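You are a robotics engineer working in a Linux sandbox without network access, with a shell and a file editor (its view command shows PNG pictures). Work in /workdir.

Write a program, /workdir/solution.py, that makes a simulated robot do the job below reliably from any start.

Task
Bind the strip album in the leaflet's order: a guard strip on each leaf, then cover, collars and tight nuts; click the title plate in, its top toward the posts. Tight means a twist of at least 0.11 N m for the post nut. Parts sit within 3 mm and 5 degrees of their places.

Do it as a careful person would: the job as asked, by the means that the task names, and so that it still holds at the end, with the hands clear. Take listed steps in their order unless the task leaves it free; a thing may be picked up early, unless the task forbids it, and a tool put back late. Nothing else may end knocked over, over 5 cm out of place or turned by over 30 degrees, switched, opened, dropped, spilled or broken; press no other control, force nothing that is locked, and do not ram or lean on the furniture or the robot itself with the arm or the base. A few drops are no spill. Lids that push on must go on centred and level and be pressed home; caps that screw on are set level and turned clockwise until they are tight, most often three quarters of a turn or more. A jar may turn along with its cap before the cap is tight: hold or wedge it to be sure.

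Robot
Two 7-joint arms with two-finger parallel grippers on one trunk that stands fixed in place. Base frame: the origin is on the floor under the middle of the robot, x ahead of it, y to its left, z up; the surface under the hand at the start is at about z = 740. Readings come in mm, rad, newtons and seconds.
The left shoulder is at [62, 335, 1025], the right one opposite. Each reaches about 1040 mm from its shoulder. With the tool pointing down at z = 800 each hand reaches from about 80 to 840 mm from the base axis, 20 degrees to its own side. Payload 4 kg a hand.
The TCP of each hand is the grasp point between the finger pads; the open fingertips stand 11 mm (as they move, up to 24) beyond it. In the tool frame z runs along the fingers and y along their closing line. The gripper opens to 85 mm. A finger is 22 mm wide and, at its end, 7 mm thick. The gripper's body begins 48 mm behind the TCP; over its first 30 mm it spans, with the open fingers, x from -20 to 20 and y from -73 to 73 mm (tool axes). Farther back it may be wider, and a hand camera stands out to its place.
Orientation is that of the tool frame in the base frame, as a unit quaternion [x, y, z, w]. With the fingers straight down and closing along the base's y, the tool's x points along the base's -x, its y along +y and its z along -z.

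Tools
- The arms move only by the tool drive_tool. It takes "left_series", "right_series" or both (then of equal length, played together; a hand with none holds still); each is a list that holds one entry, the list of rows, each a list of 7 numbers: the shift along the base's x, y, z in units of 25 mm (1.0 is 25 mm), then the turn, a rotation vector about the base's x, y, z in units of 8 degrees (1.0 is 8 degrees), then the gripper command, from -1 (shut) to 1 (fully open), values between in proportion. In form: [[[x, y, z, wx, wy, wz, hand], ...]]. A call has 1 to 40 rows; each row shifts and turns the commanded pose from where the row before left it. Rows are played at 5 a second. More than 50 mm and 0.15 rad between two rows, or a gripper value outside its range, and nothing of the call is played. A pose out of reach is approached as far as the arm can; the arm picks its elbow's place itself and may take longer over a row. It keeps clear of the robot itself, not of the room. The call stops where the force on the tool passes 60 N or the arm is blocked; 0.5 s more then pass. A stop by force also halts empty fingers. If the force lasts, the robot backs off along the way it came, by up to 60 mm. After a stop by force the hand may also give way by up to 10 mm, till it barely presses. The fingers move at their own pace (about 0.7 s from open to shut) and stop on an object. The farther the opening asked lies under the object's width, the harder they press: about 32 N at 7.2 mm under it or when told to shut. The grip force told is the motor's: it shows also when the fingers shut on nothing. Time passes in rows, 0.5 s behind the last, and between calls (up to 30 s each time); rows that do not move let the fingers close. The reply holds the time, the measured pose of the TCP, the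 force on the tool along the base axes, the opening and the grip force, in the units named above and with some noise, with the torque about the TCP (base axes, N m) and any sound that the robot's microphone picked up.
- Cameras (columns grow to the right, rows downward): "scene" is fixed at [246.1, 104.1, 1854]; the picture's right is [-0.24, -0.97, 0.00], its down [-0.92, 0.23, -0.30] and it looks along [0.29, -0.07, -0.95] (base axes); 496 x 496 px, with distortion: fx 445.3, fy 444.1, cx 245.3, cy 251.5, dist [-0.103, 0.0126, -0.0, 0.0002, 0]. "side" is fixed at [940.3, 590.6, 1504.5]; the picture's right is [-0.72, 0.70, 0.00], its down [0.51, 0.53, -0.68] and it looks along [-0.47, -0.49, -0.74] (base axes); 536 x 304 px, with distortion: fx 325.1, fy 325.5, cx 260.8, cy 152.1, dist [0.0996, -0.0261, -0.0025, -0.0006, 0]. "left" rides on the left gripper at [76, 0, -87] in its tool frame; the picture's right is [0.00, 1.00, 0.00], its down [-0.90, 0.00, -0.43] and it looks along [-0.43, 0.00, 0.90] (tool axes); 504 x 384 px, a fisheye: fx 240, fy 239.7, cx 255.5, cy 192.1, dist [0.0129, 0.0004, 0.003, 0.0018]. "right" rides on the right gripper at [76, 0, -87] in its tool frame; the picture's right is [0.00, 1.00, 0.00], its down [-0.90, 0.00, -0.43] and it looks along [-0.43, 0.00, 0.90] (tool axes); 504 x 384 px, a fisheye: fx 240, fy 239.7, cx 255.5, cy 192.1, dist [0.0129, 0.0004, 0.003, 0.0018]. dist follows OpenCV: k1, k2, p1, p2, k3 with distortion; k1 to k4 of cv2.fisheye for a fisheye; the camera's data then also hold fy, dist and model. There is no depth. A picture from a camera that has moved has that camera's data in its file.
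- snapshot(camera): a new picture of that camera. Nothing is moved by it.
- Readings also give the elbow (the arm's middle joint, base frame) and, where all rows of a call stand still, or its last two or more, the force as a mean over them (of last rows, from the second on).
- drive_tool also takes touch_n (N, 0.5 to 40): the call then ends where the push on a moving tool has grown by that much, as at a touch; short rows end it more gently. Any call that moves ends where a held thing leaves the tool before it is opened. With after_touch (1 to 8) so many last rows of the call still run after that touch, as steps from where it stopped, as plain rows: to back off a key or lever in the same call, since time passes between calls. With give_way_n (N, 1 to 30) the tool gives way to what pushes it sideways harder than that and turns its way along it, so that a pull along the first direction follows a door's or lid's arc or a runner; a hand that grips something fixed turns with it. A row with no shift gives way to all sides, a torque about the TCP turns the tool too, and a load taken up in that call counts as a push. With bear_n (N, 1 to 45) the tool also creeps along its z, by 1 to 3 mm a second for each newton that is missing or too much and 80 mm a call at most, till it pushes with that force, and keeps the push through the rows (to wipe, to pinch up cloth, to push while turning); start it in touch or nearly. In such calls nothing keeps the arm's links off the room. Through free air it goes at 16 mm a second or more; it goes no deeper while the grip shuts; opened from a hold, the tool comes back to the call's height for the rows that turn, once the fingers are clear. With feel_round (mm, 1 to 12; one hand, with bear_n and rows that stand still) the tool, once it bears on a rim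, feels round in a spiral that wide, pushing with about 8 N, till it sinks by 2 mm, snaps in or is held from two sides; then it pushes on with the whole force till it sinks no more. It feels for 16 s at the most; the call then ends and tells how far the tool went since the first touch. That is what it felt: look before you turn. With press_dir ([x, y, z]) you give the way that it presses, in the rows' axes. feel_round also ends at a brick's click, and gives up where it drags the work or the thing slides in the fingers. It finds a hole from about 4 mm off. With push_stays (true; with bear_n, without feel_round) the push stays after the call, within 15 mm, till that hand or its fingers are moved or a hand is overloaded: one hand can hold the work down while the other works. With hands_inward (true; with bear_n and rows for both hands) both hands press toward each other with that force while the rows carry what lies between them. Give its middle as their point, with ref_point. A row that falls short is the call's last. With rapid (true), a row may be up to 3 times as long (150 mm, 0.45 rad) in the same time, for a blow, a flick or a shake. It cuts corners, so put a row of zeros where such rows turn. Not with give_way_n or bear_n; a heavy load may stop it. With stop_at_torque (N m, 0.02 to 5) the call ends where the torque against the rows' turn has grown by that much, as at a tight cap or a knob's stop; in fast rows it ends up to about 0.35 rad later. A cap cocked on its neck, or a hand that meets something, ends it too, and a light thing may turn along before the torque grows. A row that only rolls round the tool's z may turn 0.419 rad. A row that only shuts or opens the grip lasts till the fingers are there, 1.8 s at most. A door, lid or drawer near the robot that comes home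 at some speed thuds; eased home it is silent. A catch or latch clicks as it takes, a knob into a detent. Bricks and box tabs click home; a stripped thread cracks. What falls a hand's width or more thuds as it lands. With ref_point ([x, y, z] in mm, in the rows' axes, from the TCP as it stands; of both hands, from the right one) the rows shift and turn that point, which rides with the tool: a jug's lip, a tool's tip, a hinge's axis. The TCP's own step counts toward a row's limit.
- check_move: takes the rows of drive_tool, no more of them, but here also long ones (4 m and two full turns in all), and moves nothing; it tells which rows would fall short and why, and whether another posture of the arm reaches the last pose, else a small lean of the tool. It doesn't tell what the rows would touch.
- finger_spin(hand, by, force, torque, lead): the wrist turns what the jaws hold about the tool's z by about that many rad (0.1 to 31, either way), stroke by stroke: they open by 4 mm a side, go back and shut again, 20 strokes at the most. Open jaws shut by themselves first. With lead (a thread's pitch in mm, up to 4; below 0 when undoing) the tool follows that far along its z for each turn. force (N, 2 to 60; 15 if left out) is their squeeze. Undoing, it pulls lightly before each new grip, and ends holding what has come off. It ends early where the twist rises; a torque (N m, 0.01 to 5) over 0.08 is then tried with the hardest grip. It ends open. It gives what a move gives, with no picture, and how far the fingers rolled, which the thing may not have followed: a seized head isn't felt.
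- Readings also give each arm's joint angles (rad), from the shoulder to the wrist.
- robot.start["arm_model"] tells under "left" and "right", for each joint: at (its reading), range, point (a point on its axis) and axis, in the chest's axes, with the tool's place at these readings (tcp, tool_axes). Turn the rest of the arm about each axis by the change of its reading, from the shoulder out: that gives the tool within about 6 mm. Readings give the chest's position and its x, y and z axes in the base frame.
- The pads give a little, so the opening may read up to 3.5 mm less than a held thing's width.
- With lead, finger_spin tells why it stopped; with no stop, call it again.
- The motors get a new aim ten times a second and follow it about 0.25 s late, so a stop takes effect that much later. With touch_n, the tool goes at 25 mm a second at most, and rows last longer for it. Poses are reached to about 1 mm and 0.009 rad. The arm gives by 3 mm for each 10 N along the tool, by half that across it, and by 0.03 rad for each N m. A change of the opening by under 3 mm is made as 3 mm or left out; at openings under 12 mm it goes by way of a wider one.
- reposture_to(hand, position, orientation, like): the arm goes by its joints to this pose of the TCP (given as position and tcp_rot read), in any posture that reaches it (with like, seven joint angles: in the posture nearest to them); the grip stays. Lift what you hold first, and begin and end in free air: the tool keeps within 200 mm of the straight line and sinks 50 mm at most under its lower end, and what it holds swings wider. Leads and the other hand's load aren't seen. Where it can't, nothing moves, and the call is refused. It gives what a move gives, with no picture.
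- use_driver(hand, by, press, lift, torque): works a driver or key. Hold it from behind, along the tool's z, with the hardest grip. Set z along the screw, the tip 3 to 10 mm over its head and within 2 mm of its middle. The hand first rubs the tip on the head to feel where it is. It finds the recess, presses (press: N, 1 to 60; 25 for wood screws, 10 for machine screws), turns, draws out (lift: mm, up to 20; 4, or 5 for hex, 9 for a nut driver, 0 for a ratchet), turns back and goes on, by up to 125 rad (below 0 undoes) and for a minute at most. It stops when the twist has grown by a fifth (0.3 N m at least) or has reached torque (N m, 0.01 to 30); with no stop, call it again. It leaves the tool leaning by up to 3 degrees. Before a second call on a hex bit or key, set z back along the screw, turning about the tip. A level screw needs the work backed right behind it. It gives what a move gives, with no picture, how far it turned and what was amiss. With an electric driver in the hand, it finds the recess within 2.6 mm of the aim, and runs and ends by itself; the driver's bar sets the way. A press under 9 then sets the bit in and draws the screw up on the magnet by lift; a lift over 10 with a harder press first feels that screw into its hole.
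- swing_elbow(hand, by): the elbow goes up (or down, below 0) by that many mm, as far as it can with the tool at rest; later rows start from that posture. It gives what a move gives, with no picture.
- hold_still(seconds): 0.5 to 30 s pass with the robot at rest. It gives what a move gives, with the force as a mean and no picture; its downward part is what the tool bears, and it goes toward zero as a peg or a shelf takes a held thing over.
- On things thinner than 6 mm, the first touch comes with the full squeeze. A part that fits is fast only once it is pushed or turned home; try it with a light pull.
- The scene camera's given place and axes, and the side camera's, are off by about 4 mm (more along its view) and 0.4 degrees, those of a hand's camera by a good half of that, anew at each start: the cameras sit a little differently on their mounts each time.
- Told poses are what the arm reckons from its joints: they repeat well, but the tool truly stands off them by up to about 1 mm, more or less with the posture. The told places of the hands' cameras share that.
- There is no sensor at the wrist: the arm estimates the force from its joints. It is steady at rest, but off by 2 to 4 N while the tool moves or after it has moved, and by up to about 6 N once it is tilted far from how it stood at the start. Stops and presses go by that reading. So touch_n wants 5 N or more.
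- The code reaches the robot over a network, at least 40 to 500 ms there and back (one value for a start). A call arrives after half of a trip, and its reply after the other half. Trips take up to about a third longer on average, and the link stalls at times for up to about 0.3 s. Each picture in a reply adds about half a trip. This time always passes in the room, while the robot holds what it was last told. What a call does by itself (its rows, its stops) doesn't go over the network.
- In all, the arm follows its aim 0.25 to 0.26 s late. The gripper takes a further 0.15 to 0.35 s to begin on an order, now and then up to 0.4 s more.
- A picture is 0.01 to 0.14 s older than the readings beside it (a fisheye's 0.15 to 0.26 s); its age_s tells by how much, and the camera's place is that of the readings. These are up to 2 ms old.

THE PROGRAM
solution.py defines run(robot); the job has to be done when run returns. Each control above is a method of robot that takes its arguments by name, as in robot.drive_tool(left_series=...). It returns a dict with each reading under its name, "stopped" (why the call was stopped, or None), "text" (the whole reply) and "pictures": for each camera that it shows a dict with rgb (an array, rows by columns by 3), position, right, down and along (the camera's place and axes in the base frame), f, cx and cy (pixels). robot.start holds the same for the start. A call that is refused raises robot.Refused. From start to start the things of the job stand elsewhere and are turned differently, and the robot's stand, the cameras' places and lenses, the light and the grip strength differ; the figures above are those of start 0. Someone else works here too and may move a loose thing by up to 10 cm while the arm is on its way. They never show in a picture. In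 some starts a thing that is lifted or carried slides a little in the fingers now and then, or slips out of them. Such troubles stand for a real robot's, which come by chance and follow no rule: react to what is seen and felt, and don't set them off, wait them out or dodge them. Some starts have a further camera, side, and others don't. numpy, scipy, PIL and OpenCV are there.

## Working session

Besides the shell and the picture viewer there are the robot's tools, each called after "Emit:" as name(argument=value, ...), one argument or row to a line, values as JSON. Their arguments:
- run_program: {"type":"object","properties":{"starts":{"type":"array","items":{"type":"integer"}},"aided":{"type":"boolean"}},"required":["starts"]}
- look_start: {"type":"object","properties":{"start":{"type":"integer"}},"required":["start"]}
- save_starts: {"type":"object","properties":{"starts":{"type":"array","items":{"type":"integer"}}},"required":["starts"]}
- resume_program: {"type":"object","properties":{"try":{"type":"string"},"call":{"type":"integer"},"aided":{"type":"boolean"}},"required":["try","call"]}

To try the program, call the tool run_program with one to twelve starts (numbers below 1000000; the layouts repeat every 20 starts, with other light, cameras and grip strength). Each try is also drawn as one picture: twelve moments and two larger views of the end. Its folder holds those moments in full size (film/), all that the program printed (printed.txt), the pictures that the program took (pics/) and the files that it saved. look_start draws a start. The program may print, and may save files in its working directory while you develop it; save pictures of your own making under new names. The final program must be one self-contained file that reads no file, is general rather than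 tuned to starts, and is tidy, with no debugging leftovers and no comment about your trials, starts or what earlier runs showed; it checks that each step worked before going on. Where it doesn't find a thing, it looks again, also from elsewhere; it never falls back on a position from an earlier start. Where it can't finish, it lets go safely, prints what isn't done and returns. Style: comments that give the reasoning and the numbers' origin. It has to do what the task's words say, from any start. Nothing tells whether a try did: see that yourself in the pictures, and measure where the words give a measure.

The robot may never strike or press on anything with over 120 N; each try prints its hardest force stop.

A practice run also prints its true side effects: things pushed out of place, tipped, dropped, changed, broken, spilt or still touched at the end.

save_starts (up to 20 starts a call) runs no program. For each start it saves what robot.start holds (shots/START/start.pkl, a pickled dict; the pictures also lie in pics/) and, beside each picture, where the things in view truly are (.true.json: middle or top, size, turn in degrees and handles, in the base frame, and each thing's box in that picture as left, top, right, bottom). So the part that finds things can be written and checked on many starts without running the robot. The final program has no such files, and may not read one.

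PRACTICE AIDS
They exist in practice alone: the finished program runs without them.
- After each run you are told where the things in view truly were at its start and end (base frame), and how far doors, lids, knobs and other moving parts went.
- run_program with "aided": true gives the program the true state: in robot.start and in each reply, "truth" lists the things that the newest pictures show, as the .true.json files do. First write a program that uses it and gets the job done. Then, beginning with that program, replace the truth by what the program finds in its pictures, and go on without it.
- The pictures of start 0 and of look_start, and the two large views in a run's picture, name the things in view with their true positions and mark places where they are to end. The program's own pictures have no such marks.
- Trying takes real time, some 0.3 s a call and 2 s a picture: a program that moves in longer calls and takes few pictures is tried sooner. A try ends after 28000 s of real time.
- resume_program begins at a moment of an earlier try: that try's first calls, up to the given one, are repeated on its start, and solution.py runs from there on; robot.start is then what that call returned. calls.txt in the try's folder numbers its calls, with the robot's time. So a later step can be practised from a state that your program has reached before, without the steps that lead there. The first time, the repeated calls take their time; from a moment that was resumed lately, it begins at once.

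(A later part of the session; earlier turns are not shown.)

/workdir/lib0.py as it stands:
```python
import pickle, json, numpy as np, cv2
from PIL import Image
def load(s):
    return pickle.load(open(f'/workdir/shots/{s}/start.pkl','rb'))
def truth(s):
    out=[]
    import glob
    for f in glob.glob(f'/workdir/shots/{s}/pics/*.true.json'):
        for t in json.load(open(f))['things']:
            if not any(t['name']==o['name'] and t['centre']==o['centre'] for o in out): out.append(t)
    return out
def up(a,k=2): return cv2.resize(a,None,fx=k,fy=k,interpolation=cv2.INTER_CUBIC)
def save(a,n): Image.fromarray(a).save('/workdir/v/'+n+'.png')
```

View /workdir/v/a.png

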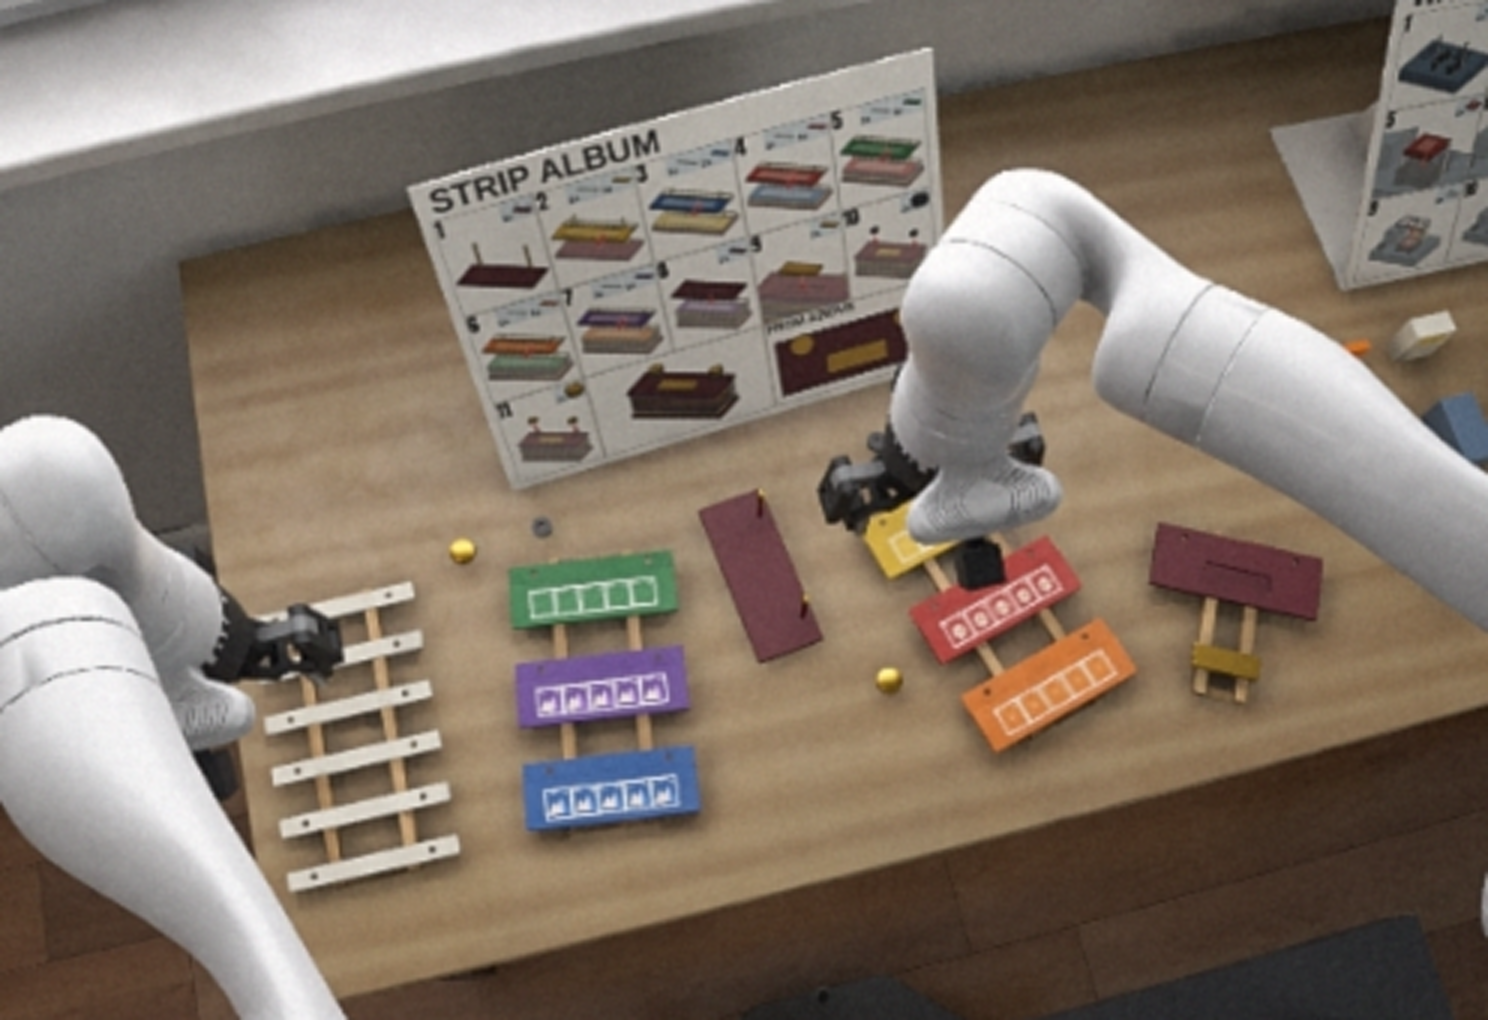

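View /workdir/v/b.png

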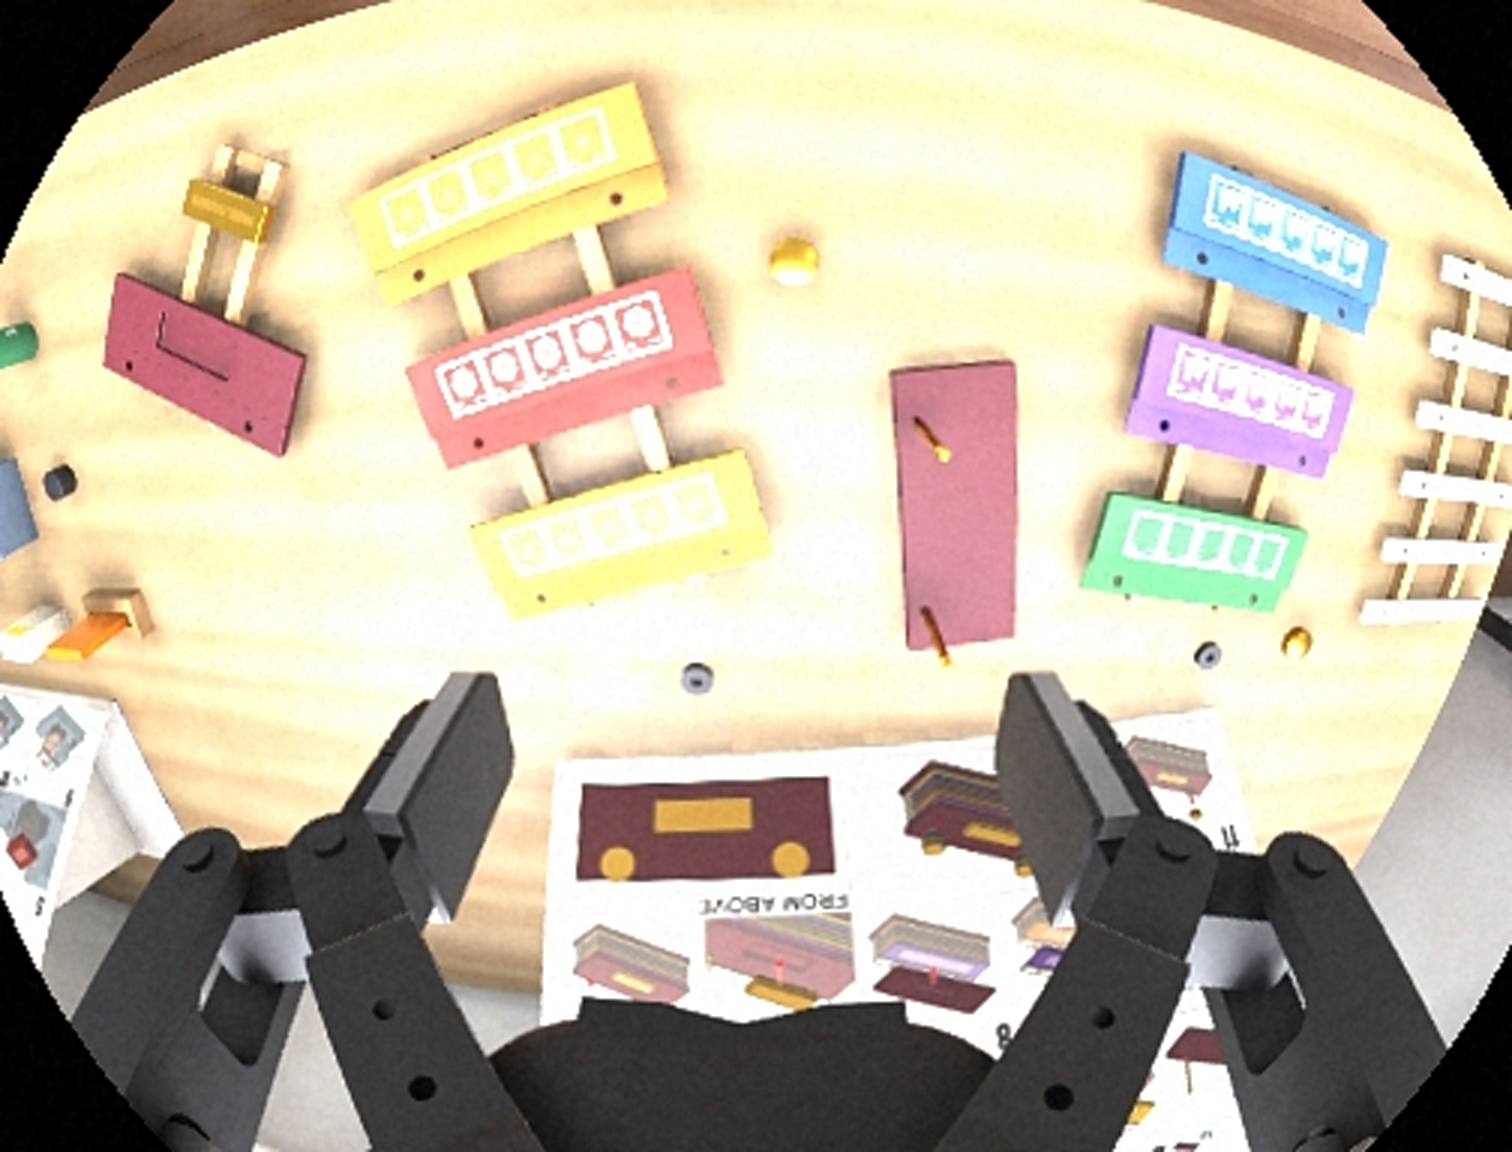

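```bash
cd /workdir; python3 -c "
from lib0 import *
for k in range(0,20,6):
  ims=[load(s)['pictures']['scene']['rgb'] for s in range(k,min(20,k+6))]
  while len(ims)<6: ims.append(ims[0]*0)
  save(np.vstack([np.hstack(ims[:3]),np.hstack(ims[3:])]),'m%d'%k)
"; grep -E "back board|==" all.txt | grep back
```

```text
    album back board [584.0, -2.0, 773.0] [150.0, 60.0, 66.0] -173.0 [740.0, 805.0] {}
    album back board [490.0, -70.0, 773.0] [150.0, 60.0, 66.0] -119.0 [740.0, 805.0] {}
    album back board [576.0, -25.0, 773.0] [150.0, 60.0, 66.0] 178.0 [740.0, 805.0] {}
    album back board [475.0, -8.0, 773.0] [150.0, 60.0, 66.0] -88.0 [740.0, 805.0] {}
    album back board [534.0, 25.0, 773.0] [150.0, 60.0, 66.0] -105.0 [740.0, 805.0] {}
    album back board [440.0, 29.0, 773.0] [150.0, 60.0, 66.0] -92.0 [740.0, 805.0] {}
    album back board [603.0, 26.0, 773.0] [150.0, 60.0, 66.0] 77.0 [740.0, 805.0] {}
    album back board [488.0, 12.0, 773.0] [150.0, 60.0, 66.0] -86.0 [740.0, 805.0] {}
    album back board [566.0, 12.0, 773.0] [150.0, 60.0, 66.0] -19.0 [740.0, 805.0] {}
    album back board [466.0, 61.0, 773.0] [150.0, 60.0, 66.0] -94.0 [740.0, 805.0] {}
    album back board [455.0, 30.0, 773.0] [150.0, 60.0, 66.0] -90.0 [740.0, 805.0] {}
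    album back board [403.0, 18.0, 773.0] [150.0, 60.0, 66.0] 92.0 [740.0, 805.0] {}
    album back board [697.0, -25.0, 773.0] [150.0, 60.0, 66.0] -72.0 [740.0, 805.0] {}
    album back board [589.0, 38.0, 773.0] [150.0, 60.0, 66.0] -83.0 [740.0, 805.0] {}
    album back board [526.0, 11.0, 773.0] [150.0, 60.0, 66.0] -152.0 [740.0, 805.0] {}
    album back board [622.0, 49.0, 773.0] [150.0, 60.0, 66.0] -88.0 [740.0, 805.0] {}
    album back board [578.0, -69.0, 773.0] [150.0, 60.0, 66.0] -97.0 [740.0, 805.0] {}
    album back board [594.0, -69.0, 773.0] [150.0, 60.0, 66.0] -97.0 [740.0, 805.0] {}
    album back board [410.0, -41.0, 773.0] [150.0, 60.0, 66.0] -170.0 [740.0, 805.0] {}
    album back board [475.0, -78.0, 773.0] [150.0, 60.0, 66.0] -39.0 [740.0, 805.0] {}
```

View /workdir/v/m0.png

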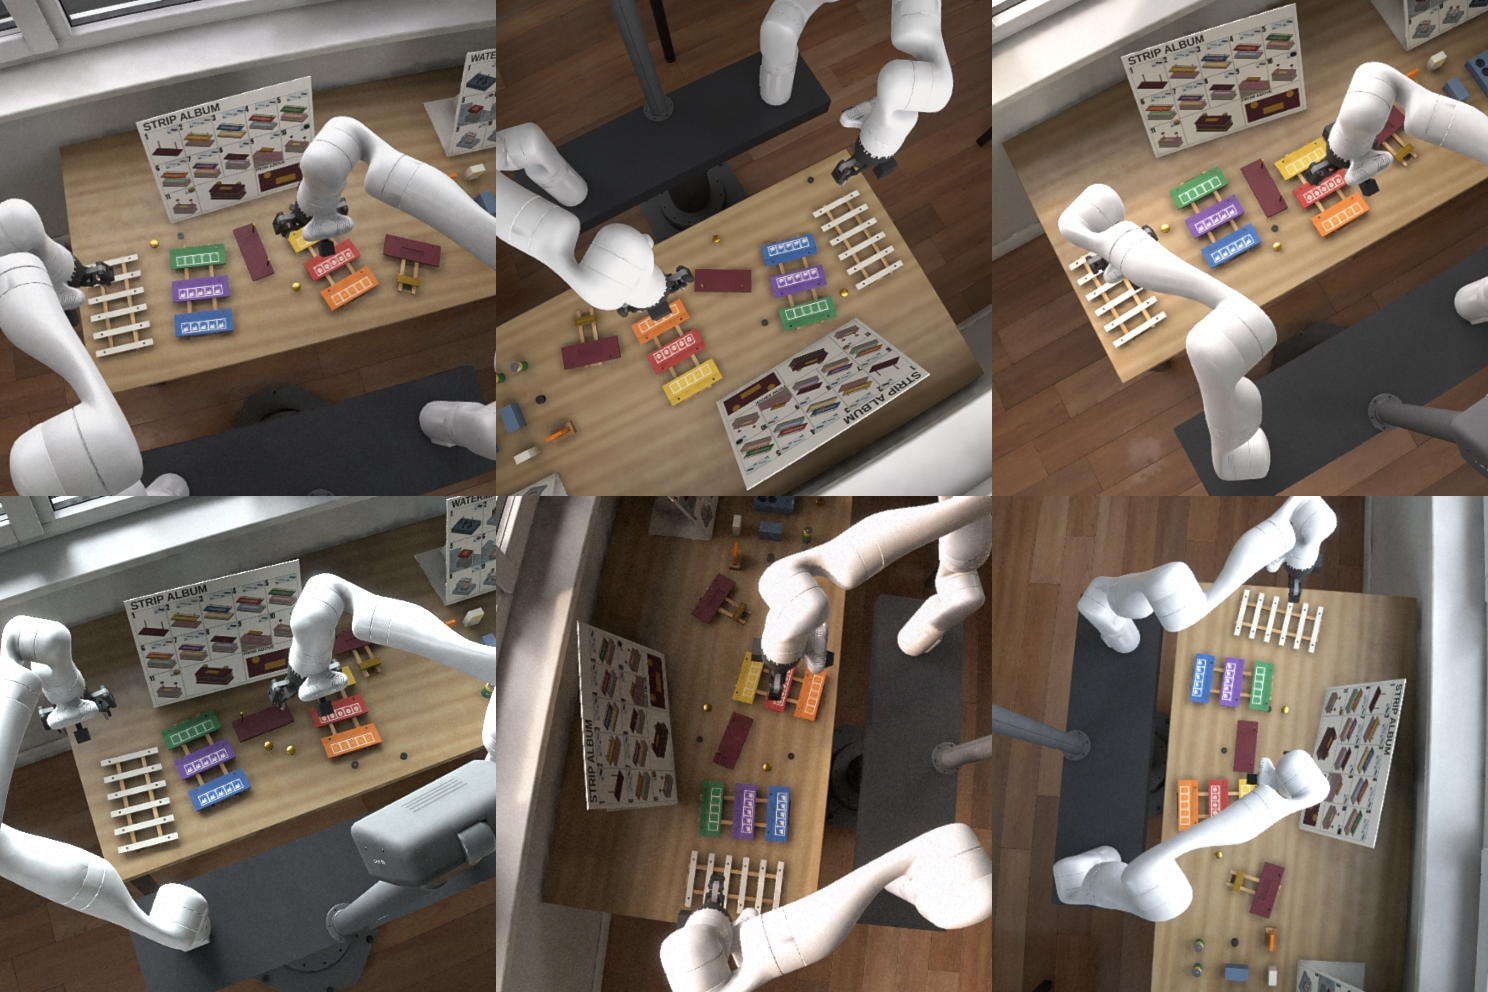

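View /workdir/v/m6.png

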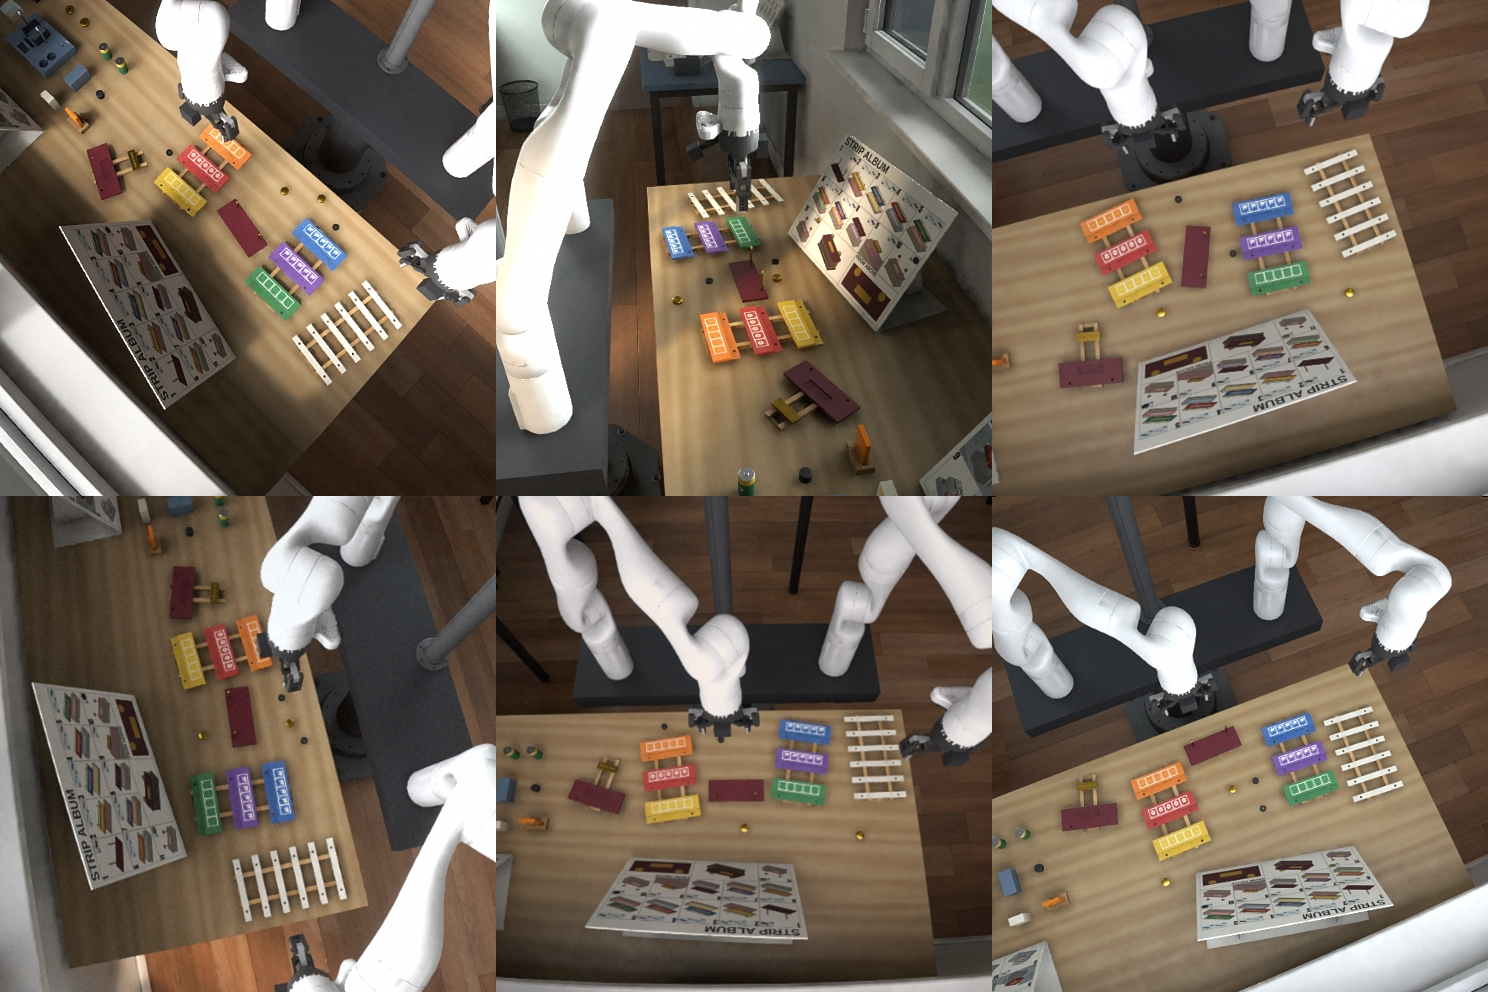

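View /workdir/v/m12.png

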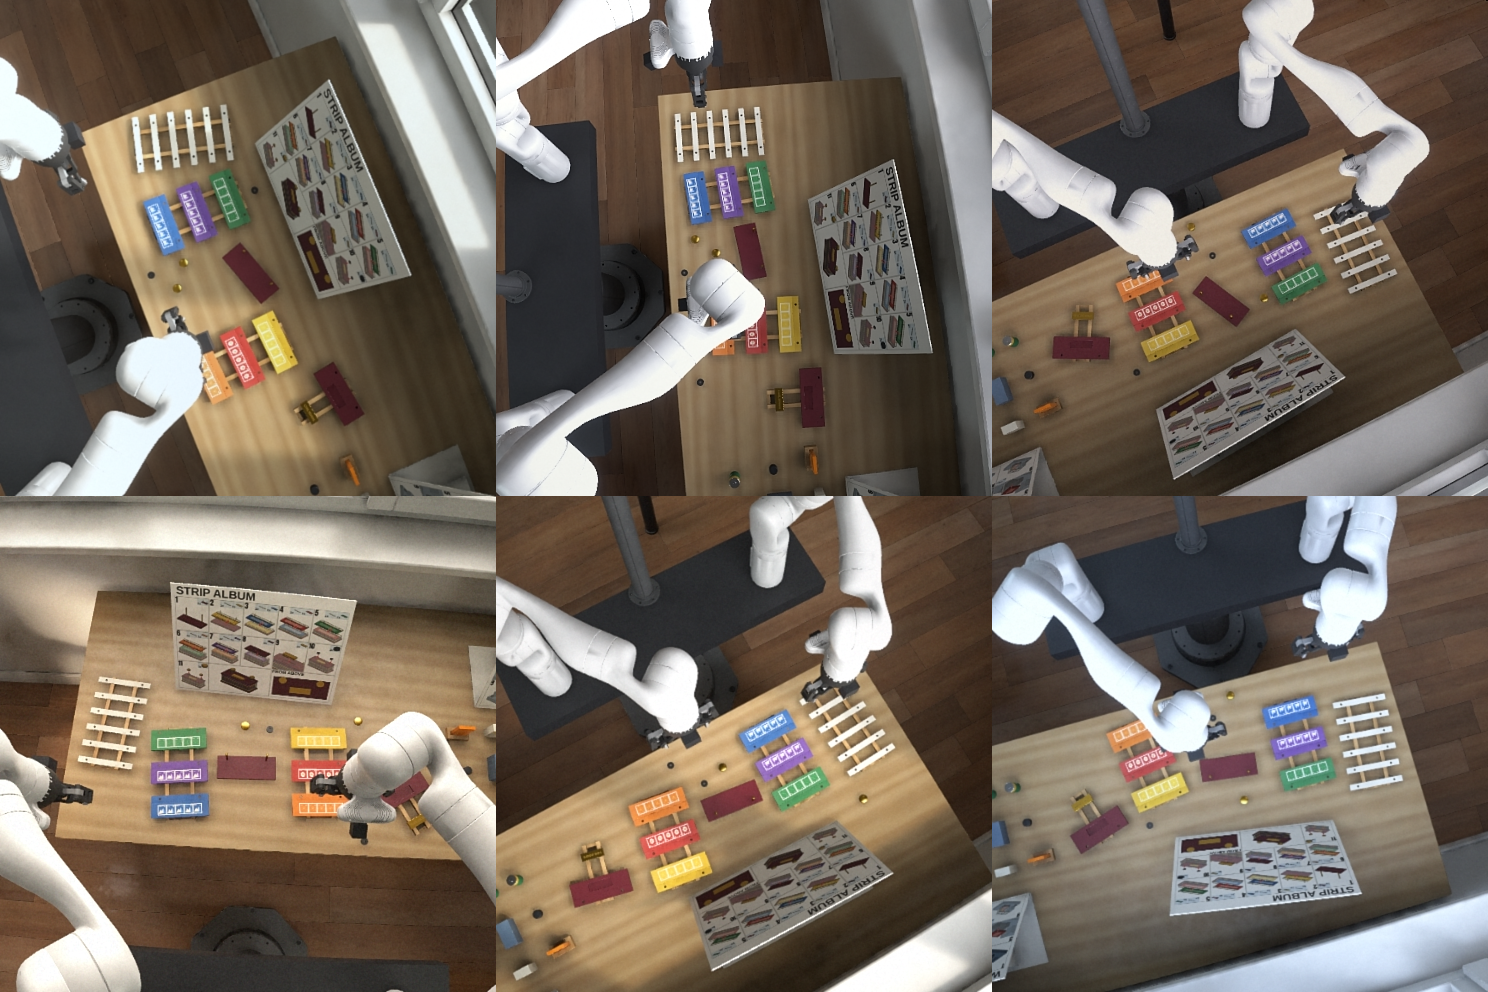

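```bash
cd /workdir; python3 -c "
from lib0 import *
for c in ('left','right'):
  ims=[cv2.resize(load(s)['pictures'][c]['rgb'],None,fx=.75,fy=.75,interpolation=cv2.INTER_AREA) for s in range(20)]
  save(np.vstack([np.hstack(ims[i:i+4]) for i in range(0,20,4)]),'h'+c)
import collections
names=collections.Counter(t['name'] for s in range(20) for t in truth(s)); print(names)
"; grep -vE "strip|leaf|==" all.txt
```

```text
Counter({'guard strip': 120, 'post collar': 40, 'album back board': 20, 'yellow album leaf': 20, 'blue album leaf': 20, 'red album leaf': 20, 'green album leaf': 20, 'orange album leaf': 20, 'purple album leaf': 20, 'album cover': 20})
    album back board [584.0, -2.0, 773.0] [150.0, 60.0, 66.0] -173.0 [740.0, 805.0] {}
    album cover [483.0, -409.0, 753.0] [150.0, 58.0, 7.0] -117.0 [750.0, 757.0] {}
    post collar [682.0, -136.0, 743.0] [18.0, 18.0, 6.0] 67.0 [740.0, 746.0] {}
    post collar [674.0, 175.0, 743.0] [18.0, 18.0, 6.0] -48.0 [740.0, 746.0] {}
    album back board [490.0, -70.0, 773.0] [150.0, 60.0, 66.0] -119.0 [740.0, 805.0] {}
    album cover [498.0, -459.0, 753.0] [150.0, 58.0, 7.0] -105.0 [750.0, 757.0] {}
    post collar [353.0, 279.0, 743.0] [18.0, 18.0, 6.0] -127.0 [740.0, 746.0] {}
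    post collar [639.0, -25.0, 743.0] [18.0, 18.0, 6.0] -99.0 [740.0, 746.0] {}
    album back board [576.0, -25.0, 773.0] [150.0, 60.0, 66.0] 178.0 [740.0, 805.0] {}
    album cover [563.0, -373.0, 753.0] [150.0, 58.0, 7.0] -78.0 [750.0, 757.0] {}
    post collar [449.0, 284.0, 743.0] [18.0, 18.0, 6.0] 10.0 [740.0, 746.0] {}
    post collar [470.0, 5.0, 743.0] [18.0, 18.0, 6.0] 28.0 [740.0, 746.0] {}
    album back board [475.0, -8.0, 773.0] [150.0, 60.0, 66.0] -88.0 [740.0, 805.0] {}
    album cover [613.0, -330.0, 753.0] [150.0, 58.0, 7.0] -90.0 [750.0, 757.0] {}
    post collar [286.0, -179.0, 743.0] [18.0, 18.0, 6.0] -173.0 [740.0, 746.0] {}
    post collar [263.0, -303.0, 743.0] [18.0, 18.0, 6.0] -43.0 [740.0, 746.0] {}
    album back board [534.0, 25.0, 773.0] [150.0, 60.0, 66.0] -105.0 [740.0, 805.0] {}
    album cover [642.0, -377.0, 753.0] [150.0, 58.0, 7.0] -114.0 [750.0, 757.0] {}
    post collar [624.0, 33.0, 743.0] [18.0, 18.0, 6.0] 175.0 [740.0, 746.0] {}
    post collar [374.0, 47.0, 743.0] [18.0, 18.0, 6.0] 146.0 [740.0, 746.0] {}
    album back board [440.0, 29.0, 773.0] [150.0, 60.0, 66.0] -92.0 [740.0, 805.0] {}
    album cover [527.0, -376.0, 753.0] [150.0, 58.0, 7.0] -104.0 [750.0, 757.0] {}
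    post collar [500.0, 143.0, 743.0] [18.0, 18.0, 6.0] 128.0 [740.0, 746.0] {}
    post collar [379.0, 13.0, 743.0] [18.0, 18.0, 6.0] -112.0 [740.0, 746.0] {}
    album back board [603.0, 26.0, 773.0] [150.0, 60.0, 66.0] 77.0 [740.0, 805.0] {}
    album cover [743.0, -349.0, 753.0] [150.0, 58.0, 7.0] -117.0 [750.0, 757.0] {}
    post collar [585.0, -261.0, 743.0] [18.0, 18.0, 6.0] -155.0 [740.0, 746.0] {}
    post collar [435.0, 202.0, 743.0] [18.0, 18.0, 6.0] -135.0 [740.0, 746.0] {}
    album back board [488.0, 12.0, 773.0] [150.0, 60.0, 66.0] -86.0 [740.0, 805.0] {}
    album cover [566.0, -357.0, 753.0] [150.0, 58.0, 7.0] -62.0 [750.0, 757.0] {}
    post collar [568.0, 77.0, 743.0] [18.0, 18.0, 6.0] -11.0 [740.0, 746.0] {}
    post collar [398.0, 25.0, 743.0] [18.0, 18.0, 6.0] 30.0 [740.0, 746.0] {}
    album back board [566.0, 12.0, 773.0] [150.0, 60.0, 66.0] -19.0 [740.0, 805.0] {}
    album cover [772.0, -293.0, 753.0] [150.0, 58.0, 7.0] -99.0 [750.0, 757.0] {}
    post collar [582.0, 100.0, 743.0] [18.0, 18.0, 6.0] 121.0 [740.0, 746.0] {}
    post collar [415.0, 4.0, 743.0] [18.0, 18.0, 6.0] -52.0 [740.0, 746.0] {}
    album back board [466.0, 61.0, 773.0] [150.0, 60.0, 66.0] -94.0 [740.0, 805.0] {}
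    album cover [546.0, -298.0, 753.0] [150.0, 58.0, 7.0] -104.0 [750.0, 757.0] {}
    post collar [325.0, 153.0, 743.0] [18.0, 18.0, 6.0] 120.0 [740.0, 746.0] {}
    post collar [355.0, 34.0, 743.0] [18.0, 18.0, 6.0] 171.0 [740.0, 746.0] {}
    album back board [455.0, 30.0, 773.0] [150.0, 60.0, 66.0] -90.0 [740.0, 805.0] {}
    album cover [470.0, -349.0, 753.0] [150.0, 58.0, 7.0] -107.0 [750.0, 757.0] {}
    post collar [307.0, -12.0, 743.0] [18.0, 18.0, 6.0] -109.0 [740.0, 746.0] {}
    post collar [263.0, -175.0, 743.0] [18.0, 18.0, 6.0] 111.0 [740.0, 746.0] {}
    album back board [403.0, 18.0, 773.0] [150.0, 60.0, 66.0] 92.0 [740.0, 805.0] {}
    album cover [466.0, -360.0, 753.0] [150.0, 58.0, 7.0] -104.0 [750.0, 757.0] {}
    post collar [537.0, 90.0, 743.0] [18.0, 18.0, 6.0] 97.0 [740.0, 746.0] {}
    post collar [615.0, 80.0, 743.0] [18.0, 18.0, 6.0] -99.0 [740.0, 746.0] {}
    album back board [697.0, -25.0, 773.0] [150.0, 60.0, 66.0] -72.0 [740.0, 805.0] {}
    album cover [788.0, -379.0, 753.0] [150.0, 58.0, 7.0] -81.0 [750.0, 757.0] {}
    post collar [783.0, 164.0, 743.0] [18.0, 18.0, 6.0] -177.0 [740.0, 746.0] {}
    post collar [467.0, 61.0, 743.0] [18.0, 18.0, 6.0] -139.0 [740.0, 746.0] {}
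    album back board [589.0, 38.0, 773.0] [150.0, 60.0, 66.0] -83.0 [740.0, 805.0] {}
    album cover [711.0, -356.0, 753.0] [150.0, 58.0, 7.0] -93.0 [750.0, 757.0] {}
    post collar [409.0, -3.0, 743.0] [18.0, 18.0, 6.0] -115.0 [740.0, 746.0] {}
    post collar [428.0, -293.0, 743.0] [18.0, 18.0, 6.0] -72.0 [740.0, 746.0] {}
    album back board [526.0, 11.0, 773.0] [150.0, 60.0, 66.0] -152.0 [740.0, 805.0] {}
    album cover [487.0, -375.0, 753.0] [150.0, 58.0, 7.0] -115.0 [750.0, 757.0] {}
    post collar [605.0, -267.0, 743.0] [18.0, 18.0, 6.0] -36.0 [740.0, 746.0] {}
    post collar [401.0, 42.0, 743.0] [18.0, 18.0, 6.0] 10.0 [740.0, 746.0] {}
    album back board [622.0, 49.0, 773.0] [150.0, 60.0, 66.0] -88.0 [740.0, 805.0] {}
    album cover [581.0, -344.0, 753.0] [150.0, 58.0, 7.0] -58.0 [750.0, 757.0] {}
    post collar [451.0, -254.0, 743.0] [18.0, 18.0, 6.0] -130.0 [740.0, 746.0] {}
    post collar [729.0, -7.0, 743.0] [18.0, 18.0, 6.0] -159.0 [740.0, 746.0] {}
    album back board [578.0, -69.0, 773.0] [150.0, 60.0, 66.0] -97.0 [740.0, 805.0] {}
    album cover [614.0, -459.0, 753.0] [150.0, 58.0, 7.0] -102.0 [750.0, 757.0] {}
    post collar [504.0, -110.0, 743.0] [18.0, 18.0, 6.0] 1.0 [740.0, 746.0] {}
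    post collar [420.0, -163.0, 743.0] [18.0, 18.0, 6.0] -19.0 [740.0, 746.0] {}
    album back board [594.0, -69.0, 773.0] [150.0, 60.0, 66.0] -97.0 [740.0, 805.0] {}
    album cover [664.0, -443.0, 753.0] [150.0, 58.0, 7.0] -72.0 [750.0, 757.0] {}
    post collar [454.0, -74.0, 743.0] [18.0, 18.0, 6.0] 50.0 [740.0, 746.0] {}
    post collar [688.0, -312.0, 743.0] [18.0, 18.0, 6.0] 58.0 [740.0, 746.0] {}
    album back board [410.0, -41.0, 773.0] [150.0, 60.0, 66.0] -170.0 [740.0, 805.0] {}
    album cover [482.0, -425.0, 753.0] [150.0, 58.0, 7.0] -65.0 [750.0, 757.0] {}
    post collar [405.0, -124.0, 743.0] [18.0, 18.0, 6.0] 20.0 [740.0, 746.0] {}
    post collar [298.0, 32.0, 743.0] [18.0, 18.0, 6.0] -132.0 [740.0, 746.0] {}
    album back board [475.0, -78.0, 773.0] [150.0, 60.0, 66.0] -39.0 [740.0, 805.0] {}
    album cover [557.0, -448.0, 753.0] [150.0, 58.0, 7.0] -123.0 [750.0, 757.0] {}
    post collar [317.0, -108.0, 743.0] [18.0, 18.0, 6.0] -24.0 [740.0, 746.0] {}
    post collar [305.0, -21.0, 743.0] [18.0, 18.0, 6.0] 32.0 [740.0, 746.0] {}
```

View /workdir/v/hleft.png

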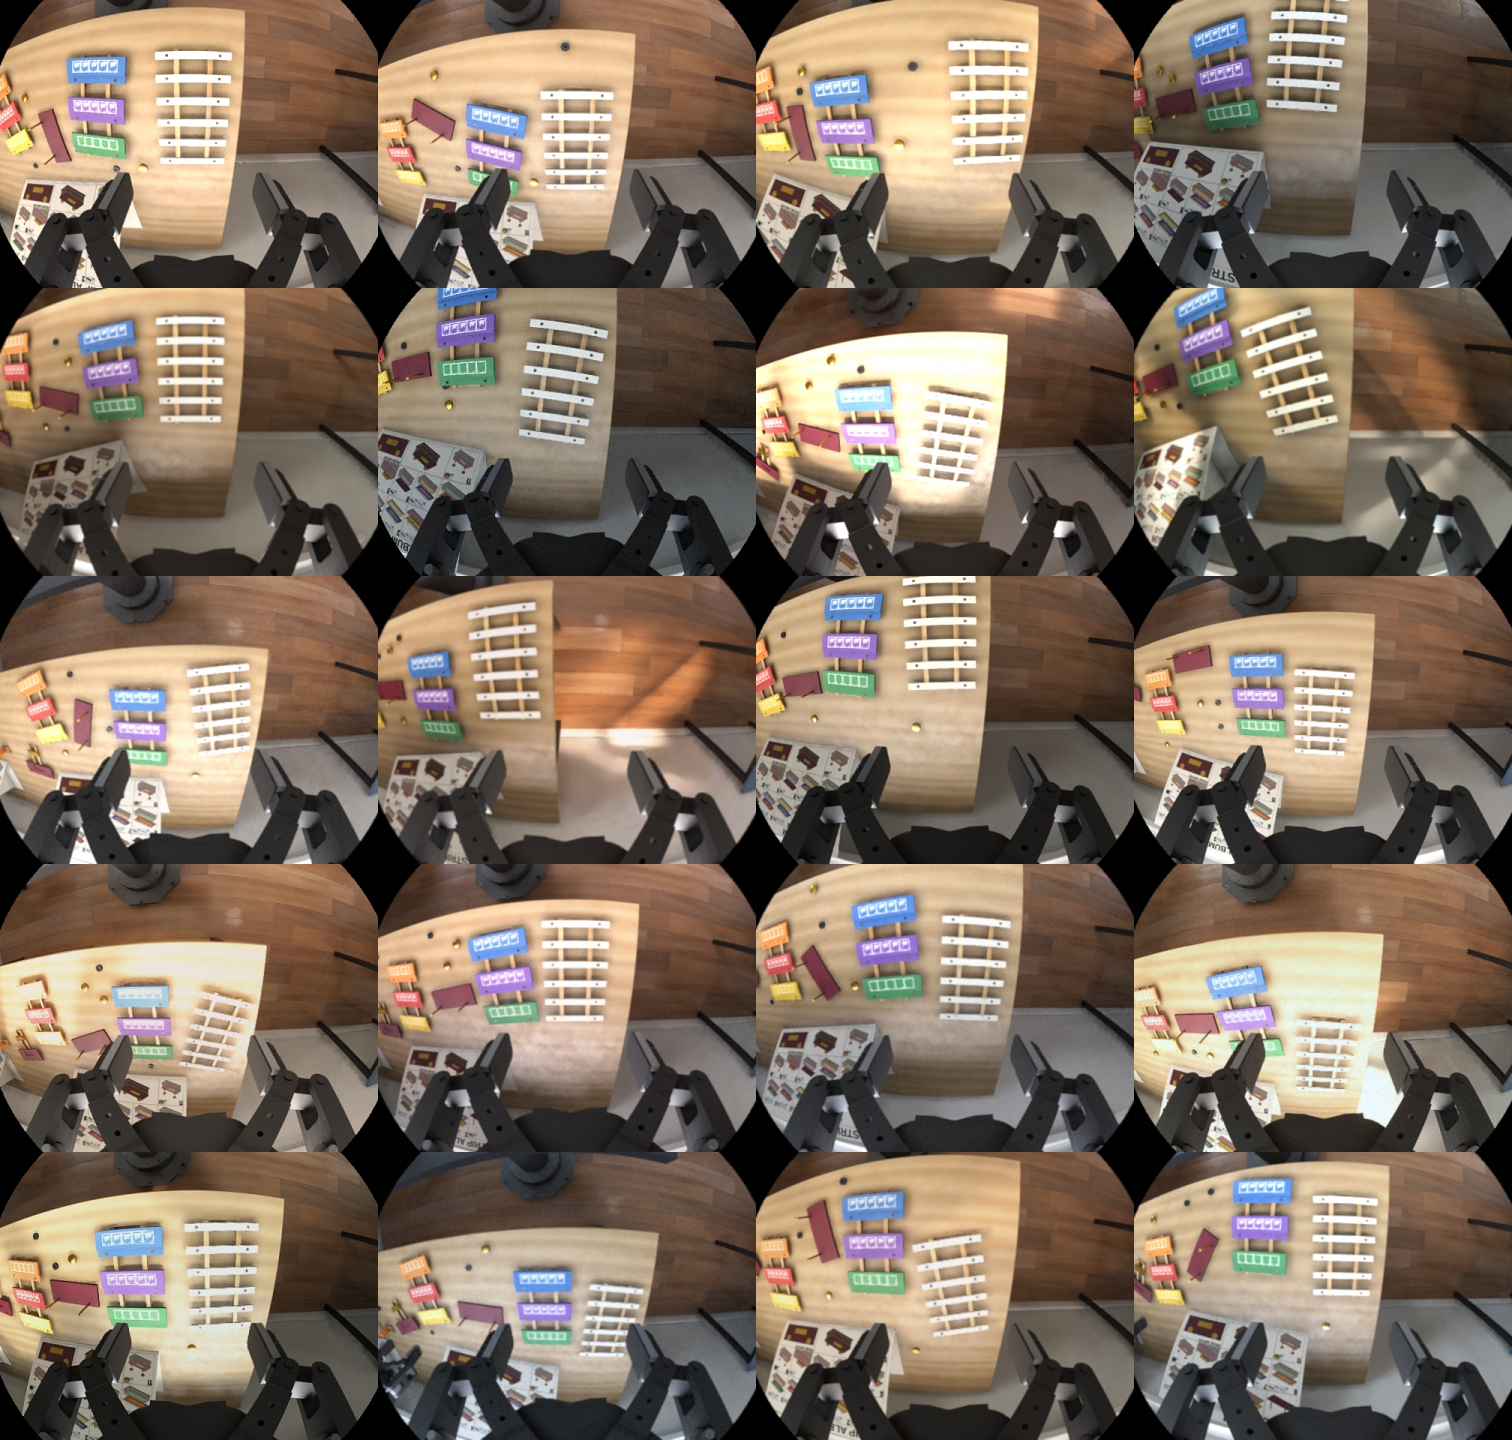

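View /workdir/v/hright.png

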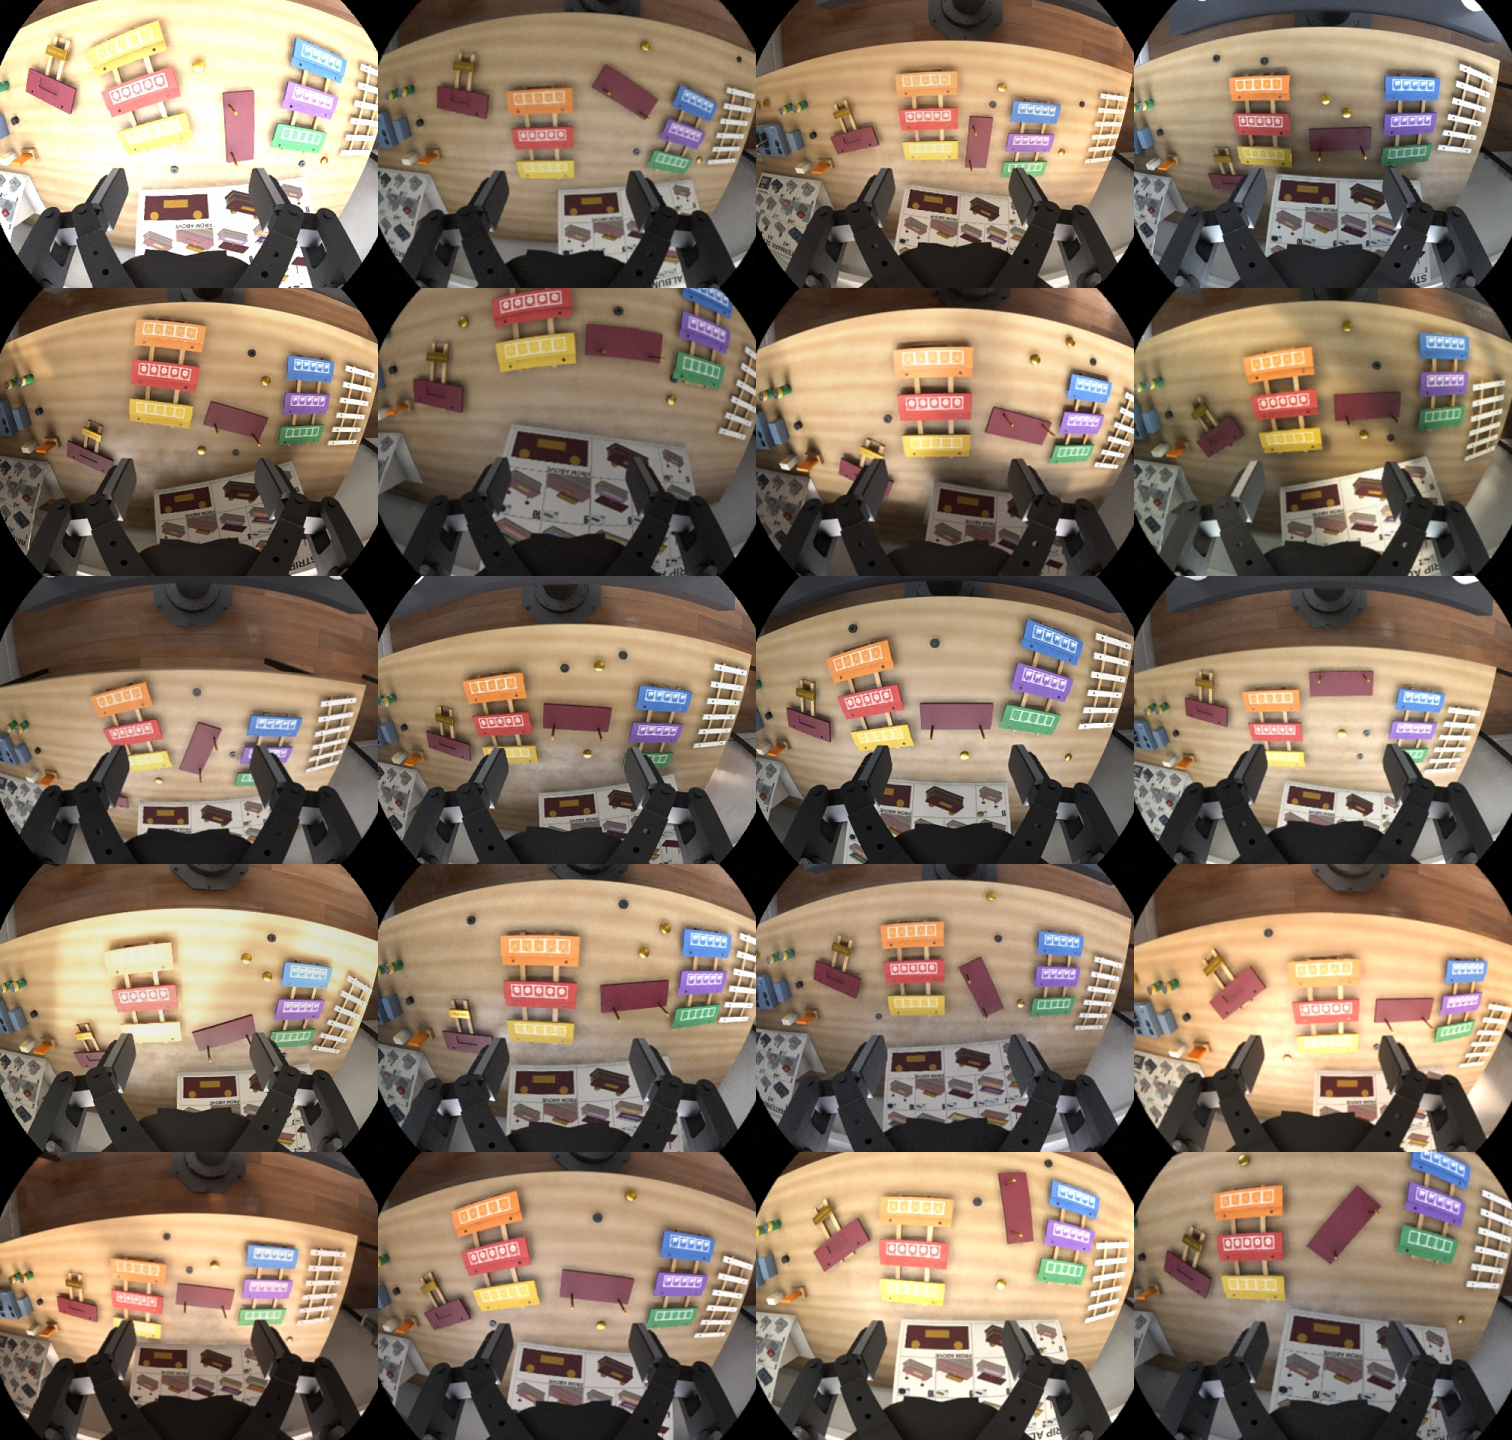

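```bash
cd /workdir; cat > base0.py <<'E'
import numpy as np, cv2, pickle, time
from scipy.spatial.transform import Rotation as Rot
def down(yaw, pitch=0.0):
    """tool down; yaw deg about z (0: camera toward robot); pitch about tool y"""
    return Rot.from_euler('z', yaw, degrees=True)*Rot.from_quat([0,1,0,0])*Rot.from_euler('y',pitch,degrees=True)
class Arm:
    def __init__(s, robot, hand):
        s.r=robot; s.h=hand; s.last=robot.start; s.g=1.0
        s.p=np.array(s.last[hand+'_position'],float); s.R=Rot.from_quat(s.last[hand+'_tcp_rot'])
    def pos(s): return np.array(s.last[s.h+'_position'],float)
    def rot(s): return Rot.from_quat(s.last[s.h+'_tcp_rot'])
    def go(s,p=None,R=None,g=None,step=40,astep=.14,hold=0,**kw):
        p=s.p if p is None else np.array(p,float); R=s.R if R is None else R
        if g is not None: s.g=g
        d=p-s.p; w=(R*s.R.inv()).as_rotvec()
        n=int(max(1,np.ceil(np.linalg.norm(d)/step),np.ceil(np.linalg.norm(w)/astep)))
        rows=[[*(d/n/25),*(np.degrees(w)/n/8),s.g]]*n+[[0]*6+[s.g]]*hold
        rows=[[float(x) for x in r] for r in rows]
        s.last=s.r.drive_tool(**{s.h+'_series':[rows]},**kw)
        s.p=p; s.R=R
        print('go',s.h,p.round(1),'err',(s.pos()-p).round(2),np.degrees((s.rot()*R.inv()).as_rotvec()).round(2),'F',s.last[s.h+'_force'],'gap',s.last[s.h+'_finger_gap'],s.last[s.h+'_gripper_force'],'t',s.last['clock'],s.last['stopped'],list(s.last.get('pictures',{})))
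        return s.last
    def snap(s):
        return s.r.snapshot(camera=s.h)['pictures'][s.h]
E
cat base0.py > solution.py; cat >> solution.py <<'E'
def run(robot):
    print(robot.start.get('truth'))
    print([a for a in dir(robot)])
    R=Arm(robot,'right'); L=Arm(robot,'left')
    r=R.go([560,40,950],down(0,-35)); print(r['text']); print(r.keys())
    r=robot.snapshot(camera='right'); print(r['text']); print(r.keys())
    R.go([680,-60,930],down(0,-25)); R.snap()
    R.go([680,100,930],down(0,-25)); R.snap()
    R.go([680,-60,830],down(0,-25)); R.snap()
    R.go([584,-20,850],down(0)); R.snap()
    R.go([584,-22,800],down(7)); R.snap()
    R.go([584,-20,850],down(0))
    R.go([470,-85,770],down(0)); R.snap()
    R.go([470,-85,850],down(0)); 
    R.go([500,-194,790],down(15)); R.snap()
    R.go([460,-390,790],down(-27)); R.snap()
    R.go([430,-380,765],down(-27)); R.snap()
    R.go([430,-380,800],down(-27))
    R.go([483,-409,790],down(-117)); R.snap()
    R.go([483,-409,900],down(-117)); R.snap()
    L.go([506,368,800],down(90)); L.snap()
    L.go([506,368,900],down(90)); L.snap()
    robot.snapshot(camera='scene')
E
```

```text
(no output)
```

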